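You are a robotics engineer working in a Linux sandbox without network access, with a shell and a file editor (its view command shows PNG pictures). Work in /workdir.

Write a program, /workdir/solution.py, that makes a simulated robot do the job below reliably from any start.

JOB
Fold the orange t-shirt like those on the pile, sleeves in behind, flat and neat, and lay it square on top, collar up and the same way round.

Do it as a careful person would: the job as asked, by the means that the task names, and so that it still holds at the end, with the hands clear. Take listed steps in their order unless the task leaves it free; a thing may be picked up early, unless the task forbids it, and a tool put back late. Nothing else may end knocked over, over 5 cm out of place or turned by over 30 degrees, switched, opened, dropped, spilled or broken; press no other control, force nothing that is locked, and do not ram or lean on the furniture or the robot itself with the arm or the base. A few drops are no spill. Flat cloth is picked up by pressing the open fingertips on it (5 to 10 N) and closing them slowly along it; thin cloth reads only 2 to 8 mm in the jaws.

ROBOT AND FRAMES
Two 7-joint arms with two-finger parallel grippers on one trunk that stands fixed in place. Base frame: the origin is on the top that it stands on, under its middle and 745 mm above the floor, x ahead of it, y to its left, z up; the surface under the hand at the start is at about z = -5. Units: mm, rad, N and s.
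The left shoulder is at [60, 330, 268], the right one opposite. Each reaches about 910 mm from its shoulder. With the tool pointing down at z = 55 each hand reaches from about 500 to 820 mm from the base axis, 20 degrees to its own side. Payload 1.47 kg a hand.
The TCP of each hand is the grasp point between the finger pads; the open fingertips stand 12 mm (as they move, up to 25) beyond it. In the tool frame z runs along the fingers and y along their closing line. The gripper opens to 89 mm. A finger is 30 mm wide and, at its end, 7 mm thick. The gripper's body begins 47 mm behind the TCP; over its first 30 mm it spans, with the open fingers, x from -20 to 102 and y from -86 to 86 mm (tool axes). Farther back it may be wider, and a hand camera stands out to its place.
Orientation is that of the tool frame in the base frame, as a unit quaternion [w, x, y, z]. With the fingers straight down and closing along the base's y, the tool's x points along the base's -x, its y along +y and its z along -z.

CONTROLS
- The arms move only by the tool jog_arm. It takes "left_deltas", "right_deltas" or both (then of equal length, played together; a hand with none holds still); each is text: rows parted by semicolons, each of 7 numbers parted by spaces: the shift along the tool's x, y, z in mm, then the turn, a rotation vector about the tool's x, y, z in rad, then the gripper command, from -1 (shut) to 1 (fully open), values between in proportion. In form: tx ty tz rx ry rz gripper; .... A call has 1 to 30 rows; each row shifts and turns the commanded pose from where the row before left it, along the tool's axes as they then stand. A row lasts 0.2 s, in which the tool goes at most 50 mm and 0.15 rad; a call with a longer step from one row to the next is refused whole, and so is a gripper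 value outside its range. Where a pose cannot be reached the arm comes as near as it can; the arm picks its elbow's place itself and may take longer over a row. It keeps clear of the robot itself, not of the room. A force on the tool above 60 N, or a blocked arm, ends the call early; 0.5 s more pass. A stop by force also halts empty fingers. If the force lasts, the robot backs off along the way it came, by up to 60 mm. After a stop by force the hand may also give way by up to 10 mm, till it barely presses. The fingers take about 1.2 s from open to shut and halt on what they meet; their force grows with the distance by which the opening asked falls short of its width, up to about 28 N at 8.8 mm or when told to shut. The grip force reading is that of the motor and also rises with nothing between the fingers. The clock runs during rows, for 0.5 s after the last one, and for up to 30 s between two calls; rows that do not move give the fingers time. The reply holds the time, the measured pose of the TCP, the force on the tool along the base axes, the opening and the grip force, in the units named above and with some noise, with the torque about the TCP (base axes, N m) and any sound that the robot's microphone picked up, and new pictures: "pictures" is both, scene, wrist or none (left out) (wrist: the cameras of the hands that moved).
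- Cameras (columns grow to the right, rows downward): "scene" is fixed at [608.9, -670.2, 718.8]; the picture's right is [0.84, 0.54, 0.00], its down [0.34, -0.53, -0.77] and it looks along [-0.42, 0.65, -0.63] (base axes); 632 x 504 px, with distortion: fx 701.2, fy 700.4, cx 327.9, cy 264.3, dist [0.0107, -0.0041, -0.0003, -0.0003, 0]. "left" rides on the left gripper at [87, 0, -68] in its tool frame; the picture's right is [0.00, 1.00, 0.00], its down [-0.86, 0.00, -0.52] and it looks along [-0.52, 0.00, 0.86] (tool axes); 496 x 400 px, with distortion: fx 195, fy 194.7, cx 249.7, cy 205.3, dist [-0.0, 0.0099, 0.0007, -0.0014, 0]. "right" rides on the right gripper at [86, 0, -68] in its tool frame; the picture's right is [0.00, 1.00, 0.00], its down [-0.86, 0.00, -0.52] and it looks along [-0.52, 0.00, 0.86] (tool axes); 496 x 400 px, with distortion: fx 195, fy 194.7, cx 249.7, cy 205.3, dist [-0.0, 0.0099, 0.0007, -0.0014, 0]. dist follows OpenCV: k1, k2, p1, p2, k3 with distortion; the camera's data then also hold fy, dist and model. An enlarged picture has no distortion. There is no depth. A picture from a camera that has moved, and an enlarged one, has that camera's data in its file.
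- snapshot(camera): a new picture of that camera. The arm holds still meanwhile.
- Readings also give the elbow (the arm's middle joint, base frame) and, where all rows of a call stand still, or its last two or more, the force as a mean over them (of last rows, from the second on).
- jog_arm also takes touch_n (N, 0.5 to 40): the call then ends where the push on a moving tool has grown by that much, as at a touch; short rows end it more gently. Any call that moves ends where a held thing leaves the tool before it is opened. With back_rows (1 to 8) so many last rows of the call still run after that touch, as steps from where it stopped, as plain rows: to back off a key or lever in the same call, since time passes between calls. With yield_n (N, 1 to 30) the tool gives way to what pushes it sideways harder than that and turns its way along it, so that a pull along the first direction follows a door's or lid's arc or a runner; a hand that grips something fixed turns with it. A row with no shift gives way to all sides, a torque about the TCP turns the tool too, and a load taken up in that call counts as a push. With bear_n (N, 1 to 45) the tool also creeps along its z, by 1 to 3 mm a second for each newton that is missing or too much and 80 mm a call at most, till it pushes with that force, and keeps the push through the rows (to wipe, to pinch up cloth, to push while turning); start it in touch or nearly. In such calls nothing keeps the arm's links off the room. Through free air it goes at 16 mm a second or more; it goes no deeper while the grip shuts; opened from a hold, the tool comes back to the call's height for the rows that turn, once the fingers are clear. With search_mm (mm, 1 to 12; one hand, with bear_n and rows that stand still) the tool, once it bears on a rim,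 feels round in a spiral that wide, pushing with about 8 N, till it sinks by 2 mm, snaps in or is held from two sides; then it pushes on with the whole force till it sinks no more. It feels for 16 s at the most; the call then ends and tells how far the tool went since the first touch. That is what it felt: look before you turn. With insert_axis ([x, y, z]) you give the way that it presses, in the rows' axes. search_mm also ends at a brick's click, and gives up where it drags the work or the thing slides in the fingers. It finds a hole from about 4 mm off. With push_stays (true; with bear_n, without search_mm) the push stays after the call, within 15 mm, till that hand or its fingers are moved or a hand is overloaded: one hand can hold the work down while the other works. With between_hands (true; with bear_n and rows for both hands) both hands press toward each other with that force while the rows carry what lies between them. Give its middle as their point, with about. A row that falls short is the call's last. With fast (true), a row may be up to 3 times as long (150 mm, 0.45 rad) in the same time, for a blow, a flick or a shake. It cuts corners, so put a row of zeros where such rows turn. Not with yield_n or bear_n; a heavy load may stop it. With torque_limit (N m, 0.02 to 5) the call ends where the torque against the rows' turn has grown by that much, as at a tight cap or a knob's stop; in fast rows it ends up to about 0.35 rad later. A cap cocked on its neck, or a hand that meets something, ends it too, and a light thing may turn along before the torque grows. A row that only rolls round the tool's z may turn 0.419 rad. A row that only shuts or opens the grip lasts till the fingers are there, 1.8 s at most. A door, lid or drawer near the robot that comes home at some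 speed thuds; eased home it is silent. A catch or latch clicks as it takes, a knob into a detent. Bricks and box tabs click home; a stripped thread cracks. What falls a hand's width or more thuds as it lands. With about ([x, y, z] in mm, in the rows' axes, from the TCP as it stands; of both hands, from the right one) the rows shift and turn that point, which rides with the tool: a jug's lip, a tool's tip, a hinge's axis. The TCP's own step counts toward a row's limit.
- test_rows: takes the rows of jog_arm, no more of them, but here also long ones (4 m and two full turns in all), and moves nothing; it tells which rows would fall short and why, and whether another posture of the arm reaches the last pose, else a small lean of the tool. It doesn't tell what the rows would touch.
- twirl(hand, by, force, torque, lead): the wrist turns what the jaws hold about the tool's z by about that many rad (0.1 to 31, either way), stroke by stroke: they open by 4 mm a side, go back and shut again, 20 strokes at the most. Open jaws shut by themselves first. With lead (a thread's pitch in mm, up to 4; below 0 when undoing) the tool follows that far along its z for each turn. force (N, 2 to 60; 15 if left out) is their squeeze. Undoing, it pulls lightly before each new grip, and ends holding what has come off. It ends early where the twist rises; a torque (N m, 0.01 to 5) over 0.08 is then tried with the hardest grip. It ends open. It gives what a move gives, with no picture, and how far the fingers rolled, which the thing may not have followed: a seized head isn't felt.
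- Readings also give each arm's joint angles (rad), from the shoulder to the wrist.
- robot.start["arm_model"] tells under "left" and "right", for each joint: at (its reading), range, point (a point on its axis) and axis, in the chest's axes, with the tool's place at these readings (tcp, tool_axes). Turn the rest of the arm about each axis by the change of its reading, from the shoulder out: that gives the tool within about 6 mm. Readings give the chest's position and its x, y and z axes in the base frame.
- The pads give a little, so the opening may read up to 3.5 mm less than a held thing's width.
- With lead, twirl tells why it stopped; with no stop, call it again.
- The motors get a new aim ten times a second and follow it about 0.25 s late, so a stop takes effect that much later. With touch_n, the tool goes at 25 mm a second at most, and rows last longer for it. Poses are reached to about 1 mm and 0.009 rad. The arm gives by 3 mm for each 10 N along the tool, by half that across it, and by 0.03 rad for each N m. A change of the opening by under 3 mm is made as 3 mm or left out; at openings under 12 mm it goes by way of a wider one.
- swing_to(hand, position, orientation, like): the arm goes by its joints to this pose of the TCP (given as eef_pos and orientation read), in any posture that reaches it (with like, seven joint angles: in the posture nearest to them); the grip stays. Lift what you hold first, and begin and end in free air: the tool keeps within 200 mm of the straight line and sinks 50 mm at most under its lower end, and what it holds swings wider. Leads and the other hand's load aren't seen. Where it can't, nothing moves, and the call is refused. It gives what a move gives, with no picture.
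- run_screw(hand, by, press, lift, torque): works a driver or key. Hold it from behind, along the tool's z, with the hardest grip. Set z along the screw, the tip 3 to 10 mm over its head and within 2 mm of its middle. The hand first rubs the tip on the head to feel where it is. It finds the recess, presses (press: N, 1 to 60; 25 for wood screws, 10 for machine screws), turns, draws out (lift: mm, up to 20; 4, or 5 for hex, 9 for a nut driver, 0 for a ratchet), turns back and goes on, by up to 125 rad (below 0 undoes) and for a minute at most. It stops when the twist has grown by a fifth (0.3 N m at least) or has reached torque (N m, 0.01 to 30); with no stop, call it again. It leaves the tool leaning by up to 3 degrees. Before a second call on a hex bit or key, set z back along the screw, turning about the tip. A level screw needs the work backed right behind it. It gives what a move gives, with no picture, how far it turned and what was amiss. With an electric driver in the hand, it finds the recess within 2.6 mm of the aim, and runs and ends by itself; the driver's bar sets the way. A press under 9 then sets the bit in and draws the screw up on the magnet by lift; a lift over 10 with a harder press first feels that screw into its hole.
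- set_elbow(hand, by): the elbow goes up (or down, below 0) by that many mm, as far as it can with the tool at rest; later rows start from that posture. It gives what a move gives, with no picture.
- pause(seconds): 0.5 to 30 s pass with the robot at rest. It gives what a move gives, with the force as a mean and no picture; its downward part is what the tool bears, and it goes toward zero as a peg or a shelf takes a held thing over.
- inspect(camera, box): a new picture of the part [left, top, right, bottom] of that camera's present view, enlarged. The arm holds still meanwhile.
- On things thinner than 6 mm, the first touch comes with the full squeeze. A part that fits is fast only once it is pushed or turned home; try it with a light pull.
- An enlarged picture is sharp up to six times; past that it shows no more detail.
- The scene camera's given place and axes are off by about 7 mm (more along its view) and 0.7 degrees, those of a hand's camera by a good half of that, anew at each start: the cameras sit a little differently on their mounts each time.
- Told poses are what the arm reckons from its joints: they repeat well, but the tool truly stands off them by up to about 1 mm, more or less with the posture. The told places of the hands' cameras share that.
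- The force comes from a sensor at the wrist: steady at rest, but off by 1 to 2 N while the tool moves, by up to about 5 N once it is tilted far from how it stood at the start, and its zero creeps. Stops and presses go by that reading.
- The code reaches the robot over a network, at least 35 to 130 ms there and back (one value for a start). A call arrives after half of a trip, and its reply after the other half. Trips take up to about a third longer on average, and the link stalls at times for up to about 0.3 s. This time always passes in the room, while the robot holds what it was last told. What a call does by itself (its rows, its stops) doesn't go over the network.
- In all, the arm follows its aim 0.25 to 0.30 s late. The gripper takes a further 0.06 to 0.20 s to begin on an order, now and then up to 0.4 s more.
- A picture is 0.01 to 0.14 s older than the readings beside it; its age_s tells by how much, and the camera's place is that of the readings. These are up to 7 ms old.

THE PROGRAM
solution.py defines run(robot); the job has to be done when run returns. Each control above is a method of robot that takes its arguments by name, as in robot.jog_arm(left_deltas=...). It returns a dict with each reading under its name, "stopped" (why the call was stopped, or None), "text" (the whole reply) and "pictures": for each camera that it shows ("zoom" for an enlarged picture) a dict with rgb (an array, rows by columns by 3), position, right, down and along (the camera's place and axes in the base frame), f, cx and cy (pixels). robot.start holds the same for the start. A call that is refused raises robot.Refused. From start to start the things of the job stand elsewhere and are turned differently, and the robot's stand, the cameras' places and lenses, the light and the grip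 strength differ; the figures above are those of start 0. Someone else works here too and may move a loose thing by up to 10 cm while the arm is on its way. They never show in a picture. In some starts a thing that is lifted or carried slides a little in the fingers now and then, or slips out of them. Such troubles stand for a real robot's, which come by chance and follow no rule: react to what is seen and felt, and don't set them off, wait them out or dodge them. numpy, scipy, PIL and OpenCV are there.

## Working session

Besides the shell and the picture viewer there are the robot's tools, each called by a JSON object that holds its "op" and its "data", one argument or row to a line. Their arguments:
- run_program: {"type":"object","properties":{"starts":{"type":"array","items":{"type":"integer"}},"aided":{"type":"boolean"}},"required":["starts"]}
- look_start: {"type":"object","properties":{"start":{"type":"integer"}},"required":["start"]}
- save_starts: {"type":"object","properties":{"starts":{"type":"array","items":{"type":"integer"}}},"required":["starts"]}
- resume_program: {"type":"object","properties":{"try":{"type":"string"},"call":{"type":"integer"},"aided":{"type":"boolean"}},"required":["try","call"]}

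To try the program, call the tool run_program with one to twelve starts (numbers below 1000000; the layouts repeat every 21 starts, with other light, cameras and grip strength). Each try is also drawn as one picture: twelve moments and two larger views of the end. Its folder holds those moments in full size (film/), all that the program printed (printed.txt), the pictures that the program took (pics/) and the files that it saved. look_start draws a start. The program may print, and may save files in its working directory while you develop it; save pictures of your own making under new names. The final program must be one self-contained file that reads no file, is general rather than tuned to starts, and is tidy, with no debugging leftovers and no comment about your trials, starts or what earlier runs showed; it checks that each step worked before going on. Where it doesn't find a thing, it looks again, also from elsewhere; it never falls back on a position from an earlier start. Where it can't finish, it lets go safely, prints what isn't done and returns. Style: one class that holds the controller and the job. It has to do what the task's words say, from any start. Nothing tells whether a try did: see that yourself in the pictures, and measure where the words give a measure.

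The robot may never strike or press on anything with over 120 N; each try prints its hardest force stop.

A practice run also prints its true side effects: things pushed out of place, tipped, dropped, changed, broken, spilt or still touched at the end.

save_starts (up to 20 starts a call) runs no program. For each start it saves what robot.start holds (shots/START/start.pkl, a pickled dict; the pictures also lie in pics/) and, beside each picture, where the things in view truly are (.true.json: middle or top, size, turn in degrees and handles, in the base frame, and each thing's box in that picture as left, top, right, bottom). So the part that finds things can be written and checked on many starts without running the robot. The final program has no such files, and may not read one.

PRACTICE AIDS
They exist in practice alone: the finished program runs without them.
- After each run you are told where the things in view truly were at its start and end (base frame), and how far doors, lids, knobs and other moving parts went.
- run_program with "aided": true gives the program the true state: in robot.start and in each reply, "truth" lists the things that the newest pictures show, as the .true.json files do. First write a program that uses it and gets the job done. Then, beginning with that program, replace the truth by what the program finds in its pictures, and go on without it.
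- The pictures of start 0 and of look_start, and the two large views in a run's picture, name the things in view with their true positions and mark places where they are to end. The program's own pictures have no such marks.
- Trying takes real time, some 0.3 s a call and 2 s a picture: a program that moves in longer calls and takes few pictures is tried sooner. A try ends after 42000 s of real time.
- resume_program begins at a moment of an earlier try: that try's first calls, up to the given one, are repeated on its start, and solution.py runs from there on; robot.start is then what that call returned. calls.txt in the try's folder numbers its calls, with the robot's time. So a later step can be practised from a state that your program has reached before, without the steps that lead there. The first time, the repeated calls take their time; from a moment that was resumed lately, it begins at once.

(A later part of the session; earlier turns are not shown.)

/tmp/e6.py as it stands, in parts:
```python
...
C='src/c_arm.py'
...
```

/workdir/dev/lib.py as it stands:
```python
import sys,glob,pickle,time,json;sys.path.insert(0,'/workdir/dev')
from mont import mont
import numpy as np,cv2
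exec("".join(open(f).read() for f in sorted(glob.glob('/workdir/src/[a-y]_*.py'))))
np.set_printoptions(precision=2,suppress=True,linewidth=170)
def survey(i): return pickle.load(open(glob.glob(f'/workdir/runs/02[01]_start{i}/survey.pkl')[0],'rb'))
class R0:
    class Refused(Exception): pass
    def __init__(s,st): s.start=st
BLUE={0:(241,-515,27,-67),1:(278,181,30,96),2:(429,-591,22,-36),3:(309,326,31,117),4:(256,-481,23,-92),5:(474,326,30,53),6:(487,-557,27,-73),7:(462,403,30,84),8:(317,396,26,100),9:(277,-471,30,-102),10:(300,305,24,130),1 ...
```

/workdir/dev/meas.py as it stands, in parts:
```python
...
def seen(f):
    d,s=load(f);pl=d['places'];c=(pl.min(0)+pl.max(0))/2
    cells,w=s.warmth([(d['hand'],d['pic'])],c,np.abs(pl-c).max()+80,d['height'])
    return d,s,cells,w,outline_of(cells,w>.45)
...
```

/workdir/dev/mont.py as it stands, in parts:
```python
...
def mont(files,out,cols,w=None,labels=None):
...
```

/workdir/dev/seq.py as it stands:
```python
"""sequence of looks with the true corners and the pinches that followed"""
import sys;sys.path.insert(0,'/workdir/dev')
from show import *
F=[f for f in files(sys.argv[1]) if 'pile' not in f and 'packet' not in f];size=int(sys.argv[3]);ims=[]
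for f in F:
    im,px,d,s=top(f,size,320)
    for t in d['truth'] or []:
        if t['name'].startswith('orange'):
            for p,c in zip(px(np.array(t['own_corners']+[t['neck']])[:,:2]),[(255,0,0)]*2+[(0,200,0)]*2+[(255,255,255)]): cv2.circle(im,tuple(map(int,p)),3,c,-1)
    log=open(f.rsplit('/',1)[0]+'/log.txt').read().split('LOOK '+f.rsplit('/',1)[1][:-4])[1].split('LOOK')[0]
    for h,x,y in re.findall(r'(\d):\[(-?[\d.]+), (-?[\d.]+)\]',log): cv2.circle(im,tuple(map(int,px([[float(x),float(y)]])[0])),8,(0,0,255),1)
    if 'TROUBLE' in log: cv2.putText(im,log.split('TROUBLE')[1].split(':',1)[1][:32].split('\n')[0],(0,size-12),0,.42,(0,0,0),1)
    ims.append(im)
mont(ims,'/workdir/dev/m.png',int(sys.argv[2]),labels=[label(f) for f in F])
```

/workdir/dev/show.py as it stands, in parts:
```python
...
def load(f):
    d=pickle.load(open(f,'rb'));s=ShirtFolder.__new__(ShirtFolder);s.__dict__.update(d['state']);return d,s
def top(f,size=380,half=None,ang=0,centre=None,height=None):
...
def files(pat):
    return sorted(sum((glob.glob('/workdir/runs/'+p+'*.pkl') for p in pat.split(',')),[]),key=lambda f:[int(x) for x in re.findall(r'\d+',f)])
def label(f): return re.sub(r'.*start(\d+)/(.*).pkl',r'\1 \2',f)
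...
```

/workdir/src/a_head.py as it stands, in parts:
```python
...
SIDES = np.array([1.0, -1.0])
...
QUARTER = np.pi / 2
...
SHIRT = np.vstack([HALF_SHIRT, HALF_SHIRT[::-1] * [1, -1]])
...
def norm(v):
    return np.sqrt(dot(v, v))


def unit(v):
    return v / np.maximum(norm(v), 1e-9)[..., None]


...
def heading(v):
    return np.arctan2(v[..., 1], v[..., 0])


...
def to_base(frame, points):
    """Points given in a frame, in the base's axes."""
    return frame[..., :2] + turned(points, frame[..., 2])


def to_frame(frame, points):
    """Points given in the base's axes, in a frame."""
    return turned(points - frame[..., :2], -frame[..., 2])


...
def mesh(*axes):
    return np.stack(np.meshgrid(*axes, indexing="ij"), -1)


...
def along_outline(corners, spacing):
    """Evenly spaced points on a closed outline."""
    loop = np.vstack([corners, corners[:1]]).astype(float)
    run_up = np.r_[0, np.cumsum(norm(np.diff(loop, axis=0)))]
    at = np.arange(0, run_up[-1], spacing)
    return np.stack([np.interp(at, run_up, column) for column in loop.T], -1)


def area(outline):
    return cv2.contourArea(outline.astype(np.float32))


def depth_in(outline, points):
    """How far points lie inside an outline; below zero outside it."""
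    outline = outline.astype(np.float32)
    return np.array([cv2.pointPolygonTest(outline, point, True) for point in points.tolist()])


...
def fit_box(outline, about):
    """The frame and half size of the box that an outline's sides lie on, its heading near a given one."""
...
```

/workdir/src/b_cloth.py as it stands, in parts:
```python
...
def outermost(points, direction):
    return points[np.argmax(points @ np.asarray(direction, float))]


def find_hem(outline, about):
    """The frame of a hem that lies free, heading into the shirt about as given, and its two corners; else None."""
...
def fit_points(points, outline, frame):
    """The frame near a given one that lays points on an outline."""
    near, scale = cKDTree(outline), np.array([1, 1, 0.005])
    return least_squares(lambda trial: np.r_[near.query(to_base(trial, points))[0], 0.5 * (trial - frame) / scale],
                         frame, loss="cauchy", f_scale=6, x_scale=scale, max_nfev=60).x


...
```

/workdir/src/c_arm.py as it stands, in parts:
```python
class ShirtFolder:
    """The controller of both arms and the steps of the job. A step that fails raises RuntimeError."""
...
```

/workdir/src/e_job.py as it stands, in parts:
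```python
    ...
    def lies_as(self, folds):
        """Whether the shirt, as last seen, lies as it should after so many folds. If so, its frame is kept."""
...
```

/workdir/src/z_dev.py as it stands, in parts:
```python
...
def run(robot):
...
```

```bash
cd /workdir; cat dev/ed.py; grep -n -B7 -A6 "STOP.*above\|STOP.*force on the tool r\|68" runs/077_start243/log.txt | grep -v "get_ready" | grep -B7 -A6 "STOP" | cut -c1-400 | head -40; cat runs/077_start243/printed.txt | tail
```

```text
def sub(f,a,b):
    f='/workdir/'+f;s=open(f).read();assert a in s,a;open(f,'w').write(s.replace(a,b))
def span(f,a,b,new):
    f='/workdir/'+f;s=open(f).read();i=s.index(a);j=s.index(b,i+1) if b else len(s);open(f,'w').write(s[:i]+new+s[j:])
96-#77 [2349s t=None] LOOK 07_turn_over z=-3.5 own=[[72, -225, 8], [172, 45, 16], [512, 63, 4], [417, -314, 11]] neck=[525, -194, -12] open=0.95 top=17.0
97-#77 [2349s t=None] LIES 0 False miss=19 sur=9 up=False [113.45 -74.26   5.99]
98-#77 [2373s t=None] SITE staging_site cost=253 [ 366.13 -360.48    1.88] 24s
99-#77 [2376s t=None] HOLD room=7 cost=27 0:[157.0, 44.0] yaw=1.3 tilt=0.03,0.34 j3=0.4 1:[79.0, -212.0] yaw=1.4 tilt=0.02,0.46 j3=-0.8
100-#78 [2395s t=375.9]   move<settle<approach<reach_for<reach_for  429 174 527 o=26.5 F=0 0 -0 q=0.5 -0.0 -0.1 1.2 -0.0 2.0 -0.6 | 284 -232 490 o=30.0 F=-0 -0 0 q=0.1 -0.8 0.0 2.0 0.2 1.8 -0.8
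101-#79 [2400s t=380.8]   swing<swing<approach<reach_for<reach_for  429 174 527 o=26.5 F=0 0 -0 q=0.5 -0.0 -0.1 1.2 -0.0 2.0 -0.6 | 80 -206 121 o=30.0 F=-0 -0 0 q=2.1 -1.3 -0.8 3.0 -0.6 1.6 0.7
102-#80 [2403s t=385.0]   swing<swing<approach<reach_for<reach_for  156 44 122 o=26.5 F=0 0 -0 q=0.9 -0.4 0.4 2.8 0.2 0.8 2.4 | 80 -206 121 o=30.0 F=-0 -0 0 q=2.1 -1.3 -0.8 3.0 -0.6 1.6 0.7
103:#81 [2411s t=386.6]   move<take_hold<turn_over STOP stopped in row 4 (right hand): the force on the tool passed its limit at 68 N (the readings are from after the stop); the commanded pose is now the measured one 155 44 26 o=30.4 F=0 0 1 q=0.8 -0.1 0.5 2.9 0.0 0.4 2.6 | 82 -202 27 o=30.4 F=-0 -1 5 q=2.4 -0.8 -1.3 3.0 -0.9 1.2 0.7
104:#81 [2411s t=386.6] TROUBLE turn_over: stopped in row 4 (right hand): the force on the tool passed its limit at 68 N (the readings are from after the stop); the commanded pose is now the measured one
105-#82 [2437s t=388.9]   move<try_move<let_go  155 44 27 o=40.6 F=0 0 0 q=0.8 -0.1 0.5 2.8 0.0 0.4 2.6 | 81 -202 27 o=40.2 F=-0 -0 0 q=2.4 -0.8 -1.3 3.0 -0.9 1.2 0.7
106-#83 [2451s t=390.4]   move<try_move<let_go  156 45 162 o=40.6 F=0 0 0 q=0.9 -0.5 0.4 2.7 0.2 1.0 2.4 | 82 -203 159 o=40.2 F=-0 -0 0 q=2.3 -1.1 -0.8 2.8 -0.5 1.7 0.7
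107-#84 [2455s t=395.3]   swing<swing<approach<look<look  156 45 162 o=40.6 F=0 0 0 q=0.9 -0.5 0.4 2.7 0.2 1.0 2.4 | 291 -220 491 o=40.2 F=-0 -0 0 q=0.3 -0.6 -0.0 1.8 0.1 1.9 -1.2
108-#85 [2457s t=397.0]   swing<swing<approach<look<look  157 45 442 o=40.6 F=0 0 -0 q=0.6 -0.6 0.4 1.9 0.2 1.8 2.3 | 291 -220 491 o=40.2 F=-0 -0 0 q=0.3 -0.6 -0.0 1.8 0.1 1.9 -1.2
109-#86 [2458s t=398.6]   move<settle<approach<look<look  157 45 442 o=40.6 F=0 0 -0 q=0.6 -0.6 0.4 1.9 0.2 1.8 2.3 | 291 -220 491 o=88.9 F=-0 -0 0 q=0.3 -0.6 -0.0 1.8 0.1 1.9 -1.2
Trouble in free_hem: stopped in row 4 (left hand): the held thing left the tool; the commanded pose is now the measured one.
Trouble in turn_over: stopped in row 4 (right hand): the force on the tool passed its limit at 68 N (the readings are from after the stop); the commanded pose is now the measured one.
Trouble in free_hem: the arms have no room for the next step.
Trouble in turn_over: the arms have no room for the next step.
Trouble in fold_and_stack: the shirt does not come to lie flat on its face.
failed: TimeoutError('dev limit')
```

```bash
cd /workdir && python3 dev/seq.py '077_start243/' 7 280
```

```text
(no output)
```

View /workdir/dev/m.png

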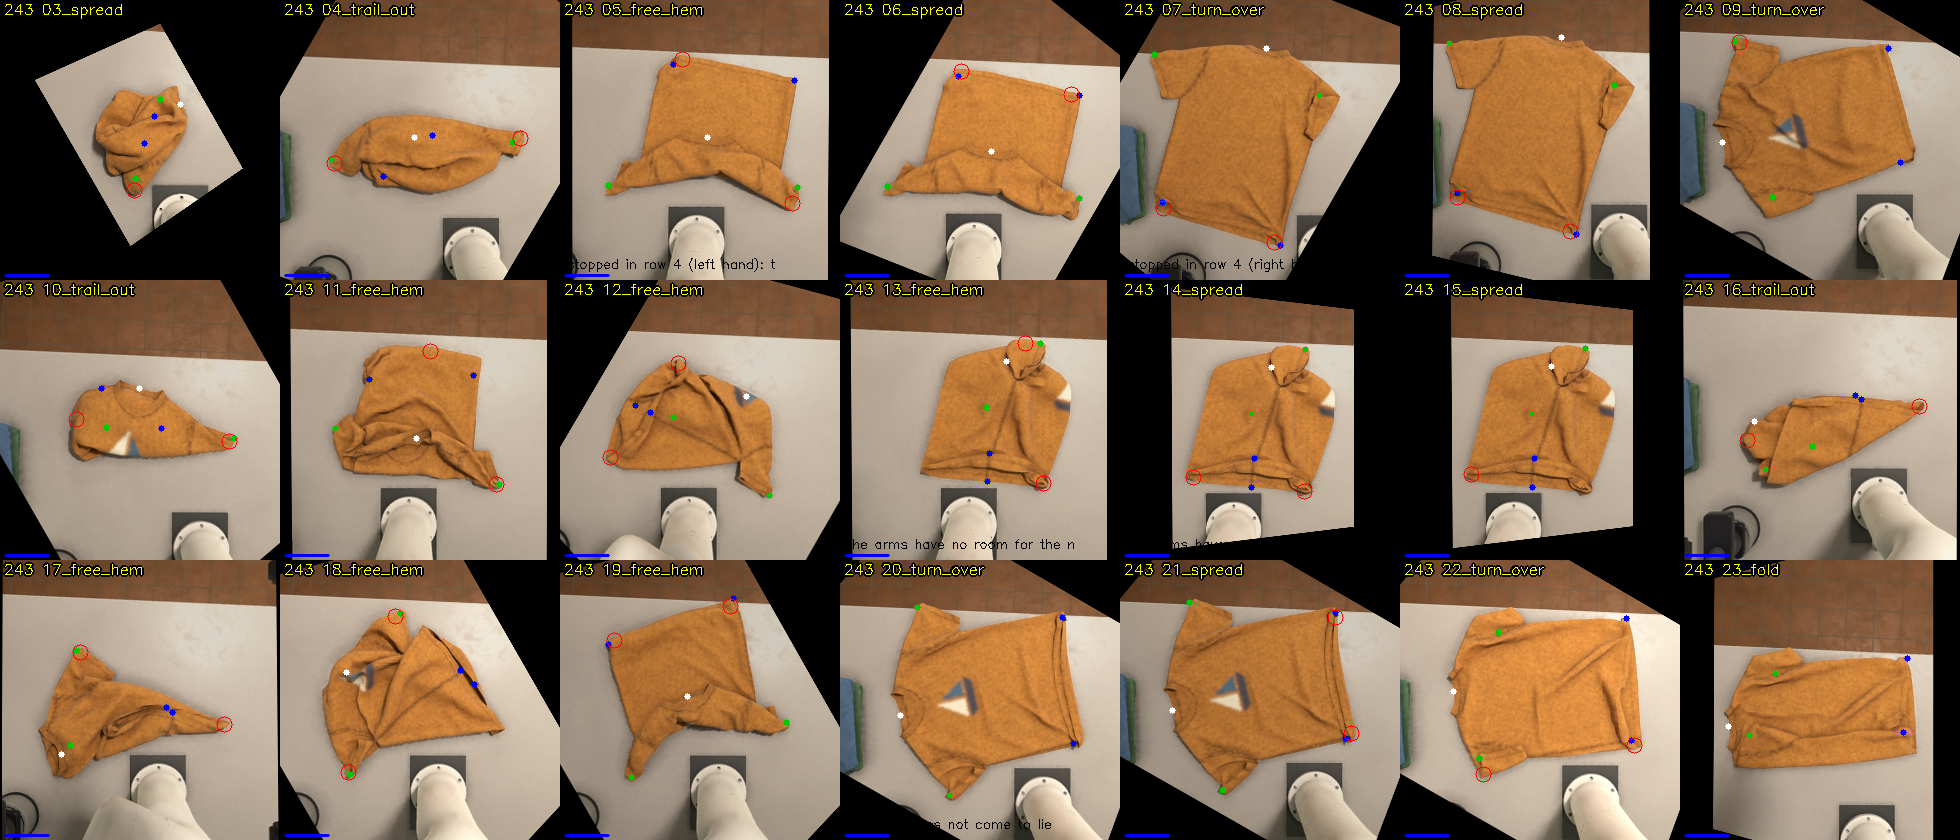

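```bash
cd /workdir && python3 - <<'E'
import sys;sys.path.insert(0,'/workdir/dev')
from show import *
ims=[];L=[]
for n in (247,234,233):
    F=files(f'077_start{n}/');i=max(k for k,f in enumerate(F) if 'turn_over' in f)
    F=[f for f in F[i:] if 'pile' not in f];F=F[:5]+F[-1:]
    for f in F:
        d,s=load(f);im,px,d,s=top(f,320,None,s.frame[2])
        for t in d['truth'] or []:
            if t['name'].startswith('orange'):
                for p,c in zip(px(np.array(t['own_corners']+[t['neck']])[:,:2]),[(255,0,0)]*2+[(0,200,0)]*2+[(255,255,255)]): cv2.circle(im,tuple(map(int,p)),3,c,-1)
        ims.append(im);L.append(label(f))
mont(ims,'/workdir/dev/m.png',6,labels=L)
E
cat dev/meas.py
```

```text
import sys;sys.path.insert(0,'/workdir/dev')
from show import *
def seen(f):
    d,s=load(f);pl=d['places'];c=(pl.min(0)+pl.max(0))/2
    cells,w=s.warmth([(d['hand'],d['pic'])],c,np.abs(pl-c).max()+80,d['height'])
    return d,s,cells,w,outline_of(cells,w>.45)
if __name__=='__main__':
  for f in files(sys.argv[1]):
    d,s,cells,w,o=seen(f)
    if area(o)>50000: continue
    p,h=fit_box(o,s.frame[2]+np.pi);q=to_frame(p,o);cq=to_frame(p,cells)
    em=cq[(outside_box(cq,h)<-14)&(w<.2)]
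    ps=s.pile_shape;op=to_frame(s.pile,o);ob=outside_box(q,h)
    print(f[14:17],label(f)[:14].ljust(14),'size',(2*(h-s.pile_half+3)).round(),'ext',(np.ptp(q,axis=0)-np.ptp(ps,axis=0)).round(),f'jut {ob.max():.0f}@{q[ob.argmax()].round()} dent {-ob.min():.0f} fill {area(o)/np.prod(np.ptp(q,axis=0)):.2f}/{area(ps)/np.prod(np.ptp(ps,axis=0)):.2f} lack {-depth_in(q,ps).min():.0f} emblem',em.mean(0).round(),'edges',(np.r_[op.max(0)-ps.max(0),op.min(0)-ps.min(0)]).round() if norm(p[:2]-s.pile[:2])<60 else '')
```

View /workdir/dev/m.png

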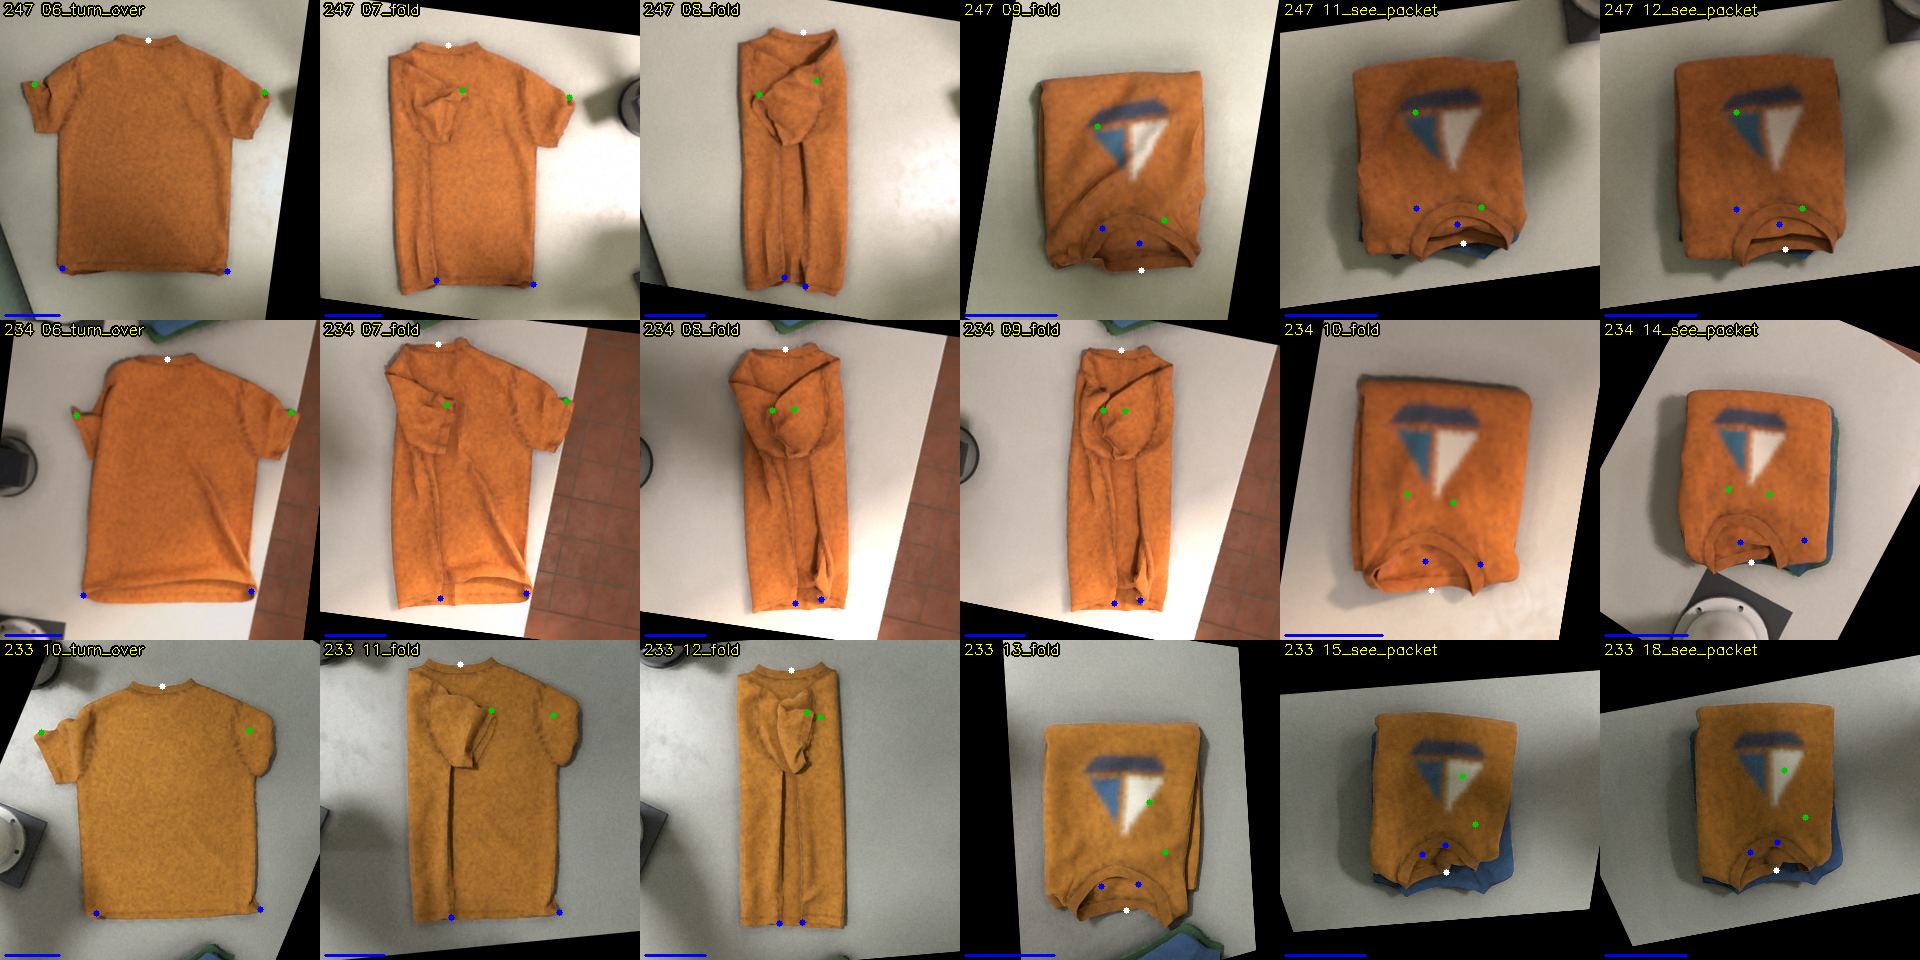

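```bash
cd /workdir && cat > dev/cache.py <<'E'
"""outlines of all saved looks, cached"""
import sys,os;sys.path.insert(0,'/workdir/dev')
from meas import *
def looks(pat):
    P='/workdir/dev/cache.bin';C=pickle.load(open(P,'rb')) if os.path.exists(P) else {};n=len(C);out=[]
    for f in files(pat):
        if 'pile' in f or 'survey' in f or 'probe' in f: continue
        if f not in C:
            try:
                d,s,cells,w,o=seen(f);t=[t for t in d['truth'] or [] if t['name'].startswith('orange')]
                inside=depth_in(o[::4],cells[::4,::4].reshape(-1,2))>6
                C[f]=dict(f=f,o=o,t=t[0] if t else None,up=np.mean(w[::4,::4].ravel()[inside]<.2)*area(o)>300,st={k:d['state'].get(k) for k in ('frame','edges','pile','pile_half','pile_shape')})
            except Exception as e: C[f]=None
        if C[f]: out.append(C[f])
    if len(C)>n: pickle.dump(C,open(P,'wb'))
    return out
def ctl(c):
    s=ShirtFolder.__new__(ShirtFolder);s.__dict__.update(c['st']);s.shirt=c['o'];s.face_up=c['up'];return s
E
cat > /tmp/c.py <<'E'
import sys;sys.path.insert(0,'/workdir/dev')
from cache import *
L=looks('06[2-9]*/,07*/');print(len(L))
last=None
for c in L:
    if c['t'] is None or c['st']['frame'] is None: continue
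    s=ctl(c);run=c['f'].split('/')[3];site=s.frame.copy();neck=np.array(c['t']['neck'][:2])
    if not('turn_over' in c['f'] or '_fold' in c['f']) or run<'068': continue
    for k in range(4):
        if s.lies_as(k):
            q=to_frame(s.frame,c['o']);n=to_frame(s.frame,neck);ch=q[np.abs(q[:,0]-385)<15,1]
            if k==0: print(f'\n{run[:3]} {run[9:]} site{to_frame(site,s.frame[:2]).round().astype(int)} n{n.round().astype(int)} sl {q[:,1].max():.0f} {q[:,1].min():.0f}',end='')
            if k==1: print(f' | n{n[1]:.0f} L{ch.max():.0f}',end='')
            if k==2: print(f' | n{n[1]:.0f} L{ch.max():.0f} R{ch.min():.0f} off {n[1]-(ch.max()+ch.min())/2:.0f}',end='')
            if k==3: p,h=fit_box(c['o'],s.frame[2]);print(f' || {to_frame(p,neck)[1]:.0f}',end='')
            break
E
time python3 /tmp/c.py
```

```text
532

068 189 site[6 2] n[430   5] sl 243 -198 | n-4 L85 | n-2 L89 R-102 off 5 || 4
068 190 site[-12  -4] n[420   2] sl 202 -242 | n1 L81 | n9 L95 R-88 off 5 || -0
068 191 site[ 2 -1] n[427   1] sl 245 -234 | n-6 L88 | n3 L99 R-89 off -2 | n2 L96 R-89 off -1 | n3 L97 R-88 off -2 || -20
068 192 site[4 2] n[428   1] sl 228 -199
068 192 site[-1  5] n[425   7] sl 188 -239 | n-3 L73 | n5 L86 R-88 off 6 | n5 L86 R-89 off 6
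068 194 site[10  5] n[423   0] sl 186 -195 | n-14 L90 | n-12 L90
068 195 site[3 3] n[431   2] sl 243 -225 | n-6 L87 | n10 L104 R-87 off 1 || 0
068 197 site[1 9] n[429  -2] sl 218 -201 | n-1 L81 | n-0 L85 R-106 off 10 || 8
068 199 site[-10   6] n[429   2] sl 247 -199 | n-6 L87 | n12 L102 R-89 off 6 || 10
068 201 site[ 5 -2] n[426  -1] sl 249 -182
068 203 site[4 2] n[430   0] sl 173 -238 | n-10 L77 | n-2 L88 R-89 off -2 | n-1 L88 R-88 off -1 || -10
068 205 site[4 5] n[428   0] sl 244 -195 | n-11 L85 | n3 L100 R-92 off -1 || -10
068 207 site[1 2] n[426   7] sl 242 -196 | n0 L82 | n2 L87 R-109 off 13 || 9
069 211 site[-6  5] n[432  -9] sl 216 -202 | n-15 L86 | n4 L108 R-88 off -6 | n-2 L97 R-90 off -5 || 0
069 212 site[-3 10] n[426   4] sl 246 -195 | n2 L82 | n9 L88 R-88 off 9 || 2
069 213 site[-9 -1] n[422   4] sl 183 -213 | n-3 L85 | n-0 L81 | n3 L88 R-94 off 6 || 2
069 215 site[-2 12] n[428  -3] sl 219 -202 | n-7 L90 | n-8 L95 R-89 off -11 || -10
069 216 site[-1  6] n[431   2] sl 244 -195 | n-7 L84 | n3 L93 R-89 off 1 || -3
069 217 site[5 9] n[429  -2] sl 219 -200 | n-2 L84 | n3 L91 R-89 off 2 || -4
069 222 site[-9 10] n[431   7] sl 196 -214 | n1 L86 | n-1 L92 R-97 off 2 || 0
069 224 site[ 4 12] n[433  -7] sl 199 -200 | n-21 L82 | n-8 L104 R-85 off -17 | n-13 L95 R-89 off -16 || -16
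069 225 site[3 3] n[427   2] sl 248 -230 | n-4 L81 | n1 L87 R-95 off 5 || -1
069 226 site[ 0 17] n[432  -5] sl 224 -191 | n-14 L83 | n-5 L91 R-95 off -3 || -11
069 228 site[-4  2] n[435  -4] sl 179 -196 | n-12 L80 | n-2 L91 R-87 off -4 || -10
069 229 site[-11   1] n[431   3] sl 252 -243 | n5 L82 | n11 L91 R-90 off 10 || 14 || 13
077 232 site[-5  3] n[419   2] sl 243 -216 | n-2 L83 | n0 L85 R-83 off -1 || -2
077 233 site[-7  9] n[424   1] sl 238 -200 | n-5 L85 | n-5 L87 R-83 off -7 || -5
077 234 site[ -3 -12] n[433  19] sl 188 -209 | n2 L90 | n4 L100 R-84 off -4 | n4 L79 R-82 off 6 || 0
077 236 site[6 5] n[429  -2] sl 227 -199 | n-2 L92 | n3 L95 R-89 off -1 || 4
077 237 site[14  6] n[427  -1] sl 203 -195 | n-9 L83 | n-0 L97 R-87 off -5 || 3
077 241 site[ 1 18] n[424  -4] sl 238 -201 | n-2 L83 | n-1 L88 R-82 off -4 || -8
077 243 site[-13  -4] n[423  -9] sl 193 -188 | n-18 L83
077 245 site[-7 -2] n[430   1] sl 205 -240 | n-4 L79 | n0 L88 R-88 off -0 || -10
077 246 site[-6  9] n[431   1] sl 204 -185 | n-13 L92 | n-3 L101 R-85 off -12 | n-7 L81 R-84 off -6 || -8
077 247 site[3 2] n[425  -4] sl 223 -227 | n-18 L87 | n-18 L89 R-87 off -19 || -17
077 249 site[ 3 15] n[431   0] sl 240 -202 | n-7 L83 | n-5 L84 | n-8 L82 | n-8 L82
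077 250 site[-11   3] n[432   0] sl 243 -191
real	0m53.495s
user	0m45.439s
sys	0m8.264s
```

```bash
cd /workdir && cat > /tmp/c.py <<'E'
import sys;sys.path.insert(0,'/workdir/dev')
from cache import *
L=looks('06[2-9]*/,07*/')
E={0:[],1:[],2:[]}
COL=along_outline(SHIRT,3);COL=COL[(COL[:,0]>400)&(np.abs(COL[:,1])<72)]
for c in L:
    if c['t'] is None or c['st']['frame'] is None: continue
    s=ctl(c);neck=np.array(c['t']['neck'][:2])
    if not('turn_over' in c['f'] or '_fold' in c['f']): continue
    for k in range(3):
        if s.lies_as(k):
            q=to_frame(s.frame,c['o']);n=to_frame(s.frame,neck)
            a=fit_points(COL-(430,0),q,np.array([430.,0,0]))
            G=mesh(np.arange(410,451,3.),np.arange(-30,31,2.),np.arange(-.2,.21,.05)).reshape(-1,3)
            sc=np.minimum(cKDTree(q).query(to_base(G[:,None],COL-(430,0)))[0],8).mean(1);b=G[sc.argmin()]
            E[k].append((n[1],a[1]-n[1],b[1]-n[1],sc.min()))
            break
for k in E:
    e=np.array(E[k]);print(k,len(e),e.mean(0),e.std(0));print(np.sort(e[:,1]).round());print(np.sort(e[:,2]).round())
E
time python3 /tmp/c.py
cat > /tmp/h.py <<'E'
import sys;sys.path.insert(0,'/workdir/dev')
from cache import *
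L=[c for c in looks('05[2-9]*/,06*/,07*/') if c['t'] and any(k in c['f'] for k in('free_hem','turn_over','spread','trail'))]
print(len(L))
E
python3 /tmp/h.py
```

```text
0 53 [ 0.03 -0.01  0.19  2.31] [6.88 5.63 5.87 0.73]
[-12.  -6.  -6.  -4.  -4.  -3.  -3.  -3.  -3.  -2.  -2.  -2.  -2.  -2.  -2.  -2.  -2.  -1.  -1.  -1.  -1.  -1.  -1.  -1.  -1.  -1.  -1.  -1.  -1.  -0.  -0.  -0.  -0.
  -0.  -0.  -0.   0.   0.   0.   1.   1.   1.   1.   2.   3.   3.   3.   3.   3.   4.   7.   7.  35.]
[-10.  -8.  -5.  -5.  -5.  -5.  -4.  -3.  -3.  -3.  -3.  -2.  -2.  -2.  -2.  -2.  -2.  -2.  -1.  -1.  -1.  -1.  -1.  -1.  -1.  -1.  -1.  -1.  -1.  -1.  -1.  -1.  -0.
  -0.  -0.  -0.   0.   0.   0.   0.   1.   2.   2.   2.   2.   4.   5.   5.   6.   7.   9.  11.  33.]
1 50 [-5.68  2.14  1.8   2.46] [6.52 5.79 5.79 0.7 ]
[-12.  -8.  -4.  -4.  -3.  -3.  -2.  -2.  -2.  -2.  -1.  -1.  -0.  -0.  -0.  -0.  -0.  -0.  -0.  -0.  -0.   0.   0.   0.   1.   1.   1.   1.   1.   1.   2.   2.   2.
   2.   2.   3.   4.   5.   5.   6.   6.   7.   7.   8.   9.  10.  13.  15.  16.  21.]
[-7. -5. -5. -4. -4. -4. -4. -4. -4. -3. -3. -3. -3. -2. -2. -2. -2. -2. -2. -2. -2. -1. -1. -0. -0.  0.  0.  1.  1.  1.  2.  2.  2.  4.  4.  4.  5.  6.  6.  7.  7.  8.
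  8.  9. 10. 11. 13. 14. 15. 17.]
2 50 [ 1.76 -0.79  0.28  2.23] [6.47 3.55 4.09 0.77]
[-16.  -7.  -7.  -6.  -4.  -4.  -4.  -3.  -3.  -3.  -3.  -3.  -2.  -2.  -1.  -1.  -1.  -1.  -1.  -1.  -1.  -1.  -1.  -1.  -1.  -1.  -0.   0.   0.   0.   0.   0.   0.
   1.   1.   1.   1.   1.   1.   1.   1.   1.   2.   2.   4.   4.   4.   4.   5.   6.]
[-7. -7. -5. -5. -4. -4. -3. -3. -3. -3. -3. -3. -2. -2. -2. -2. -1. -1. -1. -1. -1. -1. -1. -0. -0. -0. -0. -0.  0.  0.  0.  0.  1.  1.  1.  1.  1.  2.  2.  2.  3.  4.
  4.  5.  6.  6.  8.  9. 10. 13.]
287
real	0m25.782s
user	0m25.322s
sys	0m0.420s
```

```bash
cd /workdir && cat > /tmp/h.py <<'E'
import sys;sys.path.insert(0,'/workdir/dev')
from cache import *
L=[c for c in looks('05[2-9]*/,06*/,07*/') if c['t'] and any(k in c['f'] for k in('free_hem','turn_over','spread','trail'))]
def find_hem2(outline):
    found = []
    for middle in range(0, len(outline), 3):
        rim = np.roll(outline, 150 - middle, 0)[:301]
        frame = np.r_[rim[100:201].mean(0), heading(rim[200] - rim[100]) + QUARTER]
        points = to_frame(frame, rim)
        sides = np.array([points[50:10:-1], points[250:290]])
        ways = unit(sides[:, -1] - sides[:, 0])
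        ends = sides[:, 0] - ways * sides[:, 0, :1] / np.maximum(ways[:, :1], .1)
        corners = np.array([outermost(points, (-1, side)) for side in SIDES])
        faults = np.r_[np.abs(np.abs(ends[:, 1]) - 152) / 25, np.abs(heading(ways)) / 0.6, np.abs(points[100:201, 0]).max() / 18,
                       norm(corners - ends) / 45, abs(heading(ways[0])-heading(ways[1]))/.7]
        found.append((faults.max(), faults, frame, to_base(frame, corners)))
    return min(found, key=lambda o: o[0]+.3*o[1].sum())
R=[]
for c in L:
    H=np.array(c['t']['own_corners'])[:2,:2];o=c['o']
    pos=250<norm(H[0]-H[1])<345 and depth_in(o,H).max()<35 and depth_in(o,H.mean(0)[None])[0]<40
    old=[h for h in (find_hem(o,a) for a in np.arange(6)*1.05) if h]
    ok=lambda e:min(norm(e-H).max(),norm(e[::-1]-H).max())<50
    sc,F,fr,e=find_hem2(o)
    R.append((pos,bool(old),any(ok(h[1]) for h in old),sc,ok(e),c,F,e))
A=np.array([r[:5] for r in R],float)
print('pos',A[:,0].sum(),'old found',A[:,1].sum(),'right',A[:,2].sum())
for t in (.6,.7,.8,.9,1,1.1,1.2,1.4): print(t,(A[:,3]<t).sum(),((A[:,3]<t)*A[:,4]).sum())
S=[r for r in R if (r[3]<1.1 and not r[4]) or (r[0] and (r[3]>.8 or not r[4]))]
ims=[]
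for r in sorted(S,key=lambda r:r[3])[:40]:
    c=r[5];im,px,d,s=top(c['f'],240,320)
    for p,col in zip(px(np.array(c['t']['own_corners'])[:,:2]),[(255,0,0)]*2+[(0,200,0)]*2): cv2.circle(im,tuple(map(int,p)),3,col,-1)
    for p in px(r[7]): cv2.circle(im,tuple(map(int,p)),7,(0,0,255),1)
    cv2.putText(im,f"{r[3]:.2f} #{r[6].argmax()} old{int(r[1])} A{area(c['o'])/1000:.0f}",(40,235),0,.45,(255,255,0),1);ims.append(im)
mont(ims,'/workdir/dev/m.png',8,labels=[label(r[5]['f']) for r in sorted(S,key=lambda r:r[3])[:40]]);print(len(S))
E
time python3 /tmp/h.py
```

```text
pos 132.0 old found 160.0 right 122.0
0.6 130 116.0
0.7 141 121.0
0.8 151 127.0
0.9 156 128.0
1 162 128.0
1.1 177 128.0
1.2 211 129.0
1.4 265 129.0
52
real	0m10.237s
user	0m10.147s
sys	0m0.151s
```

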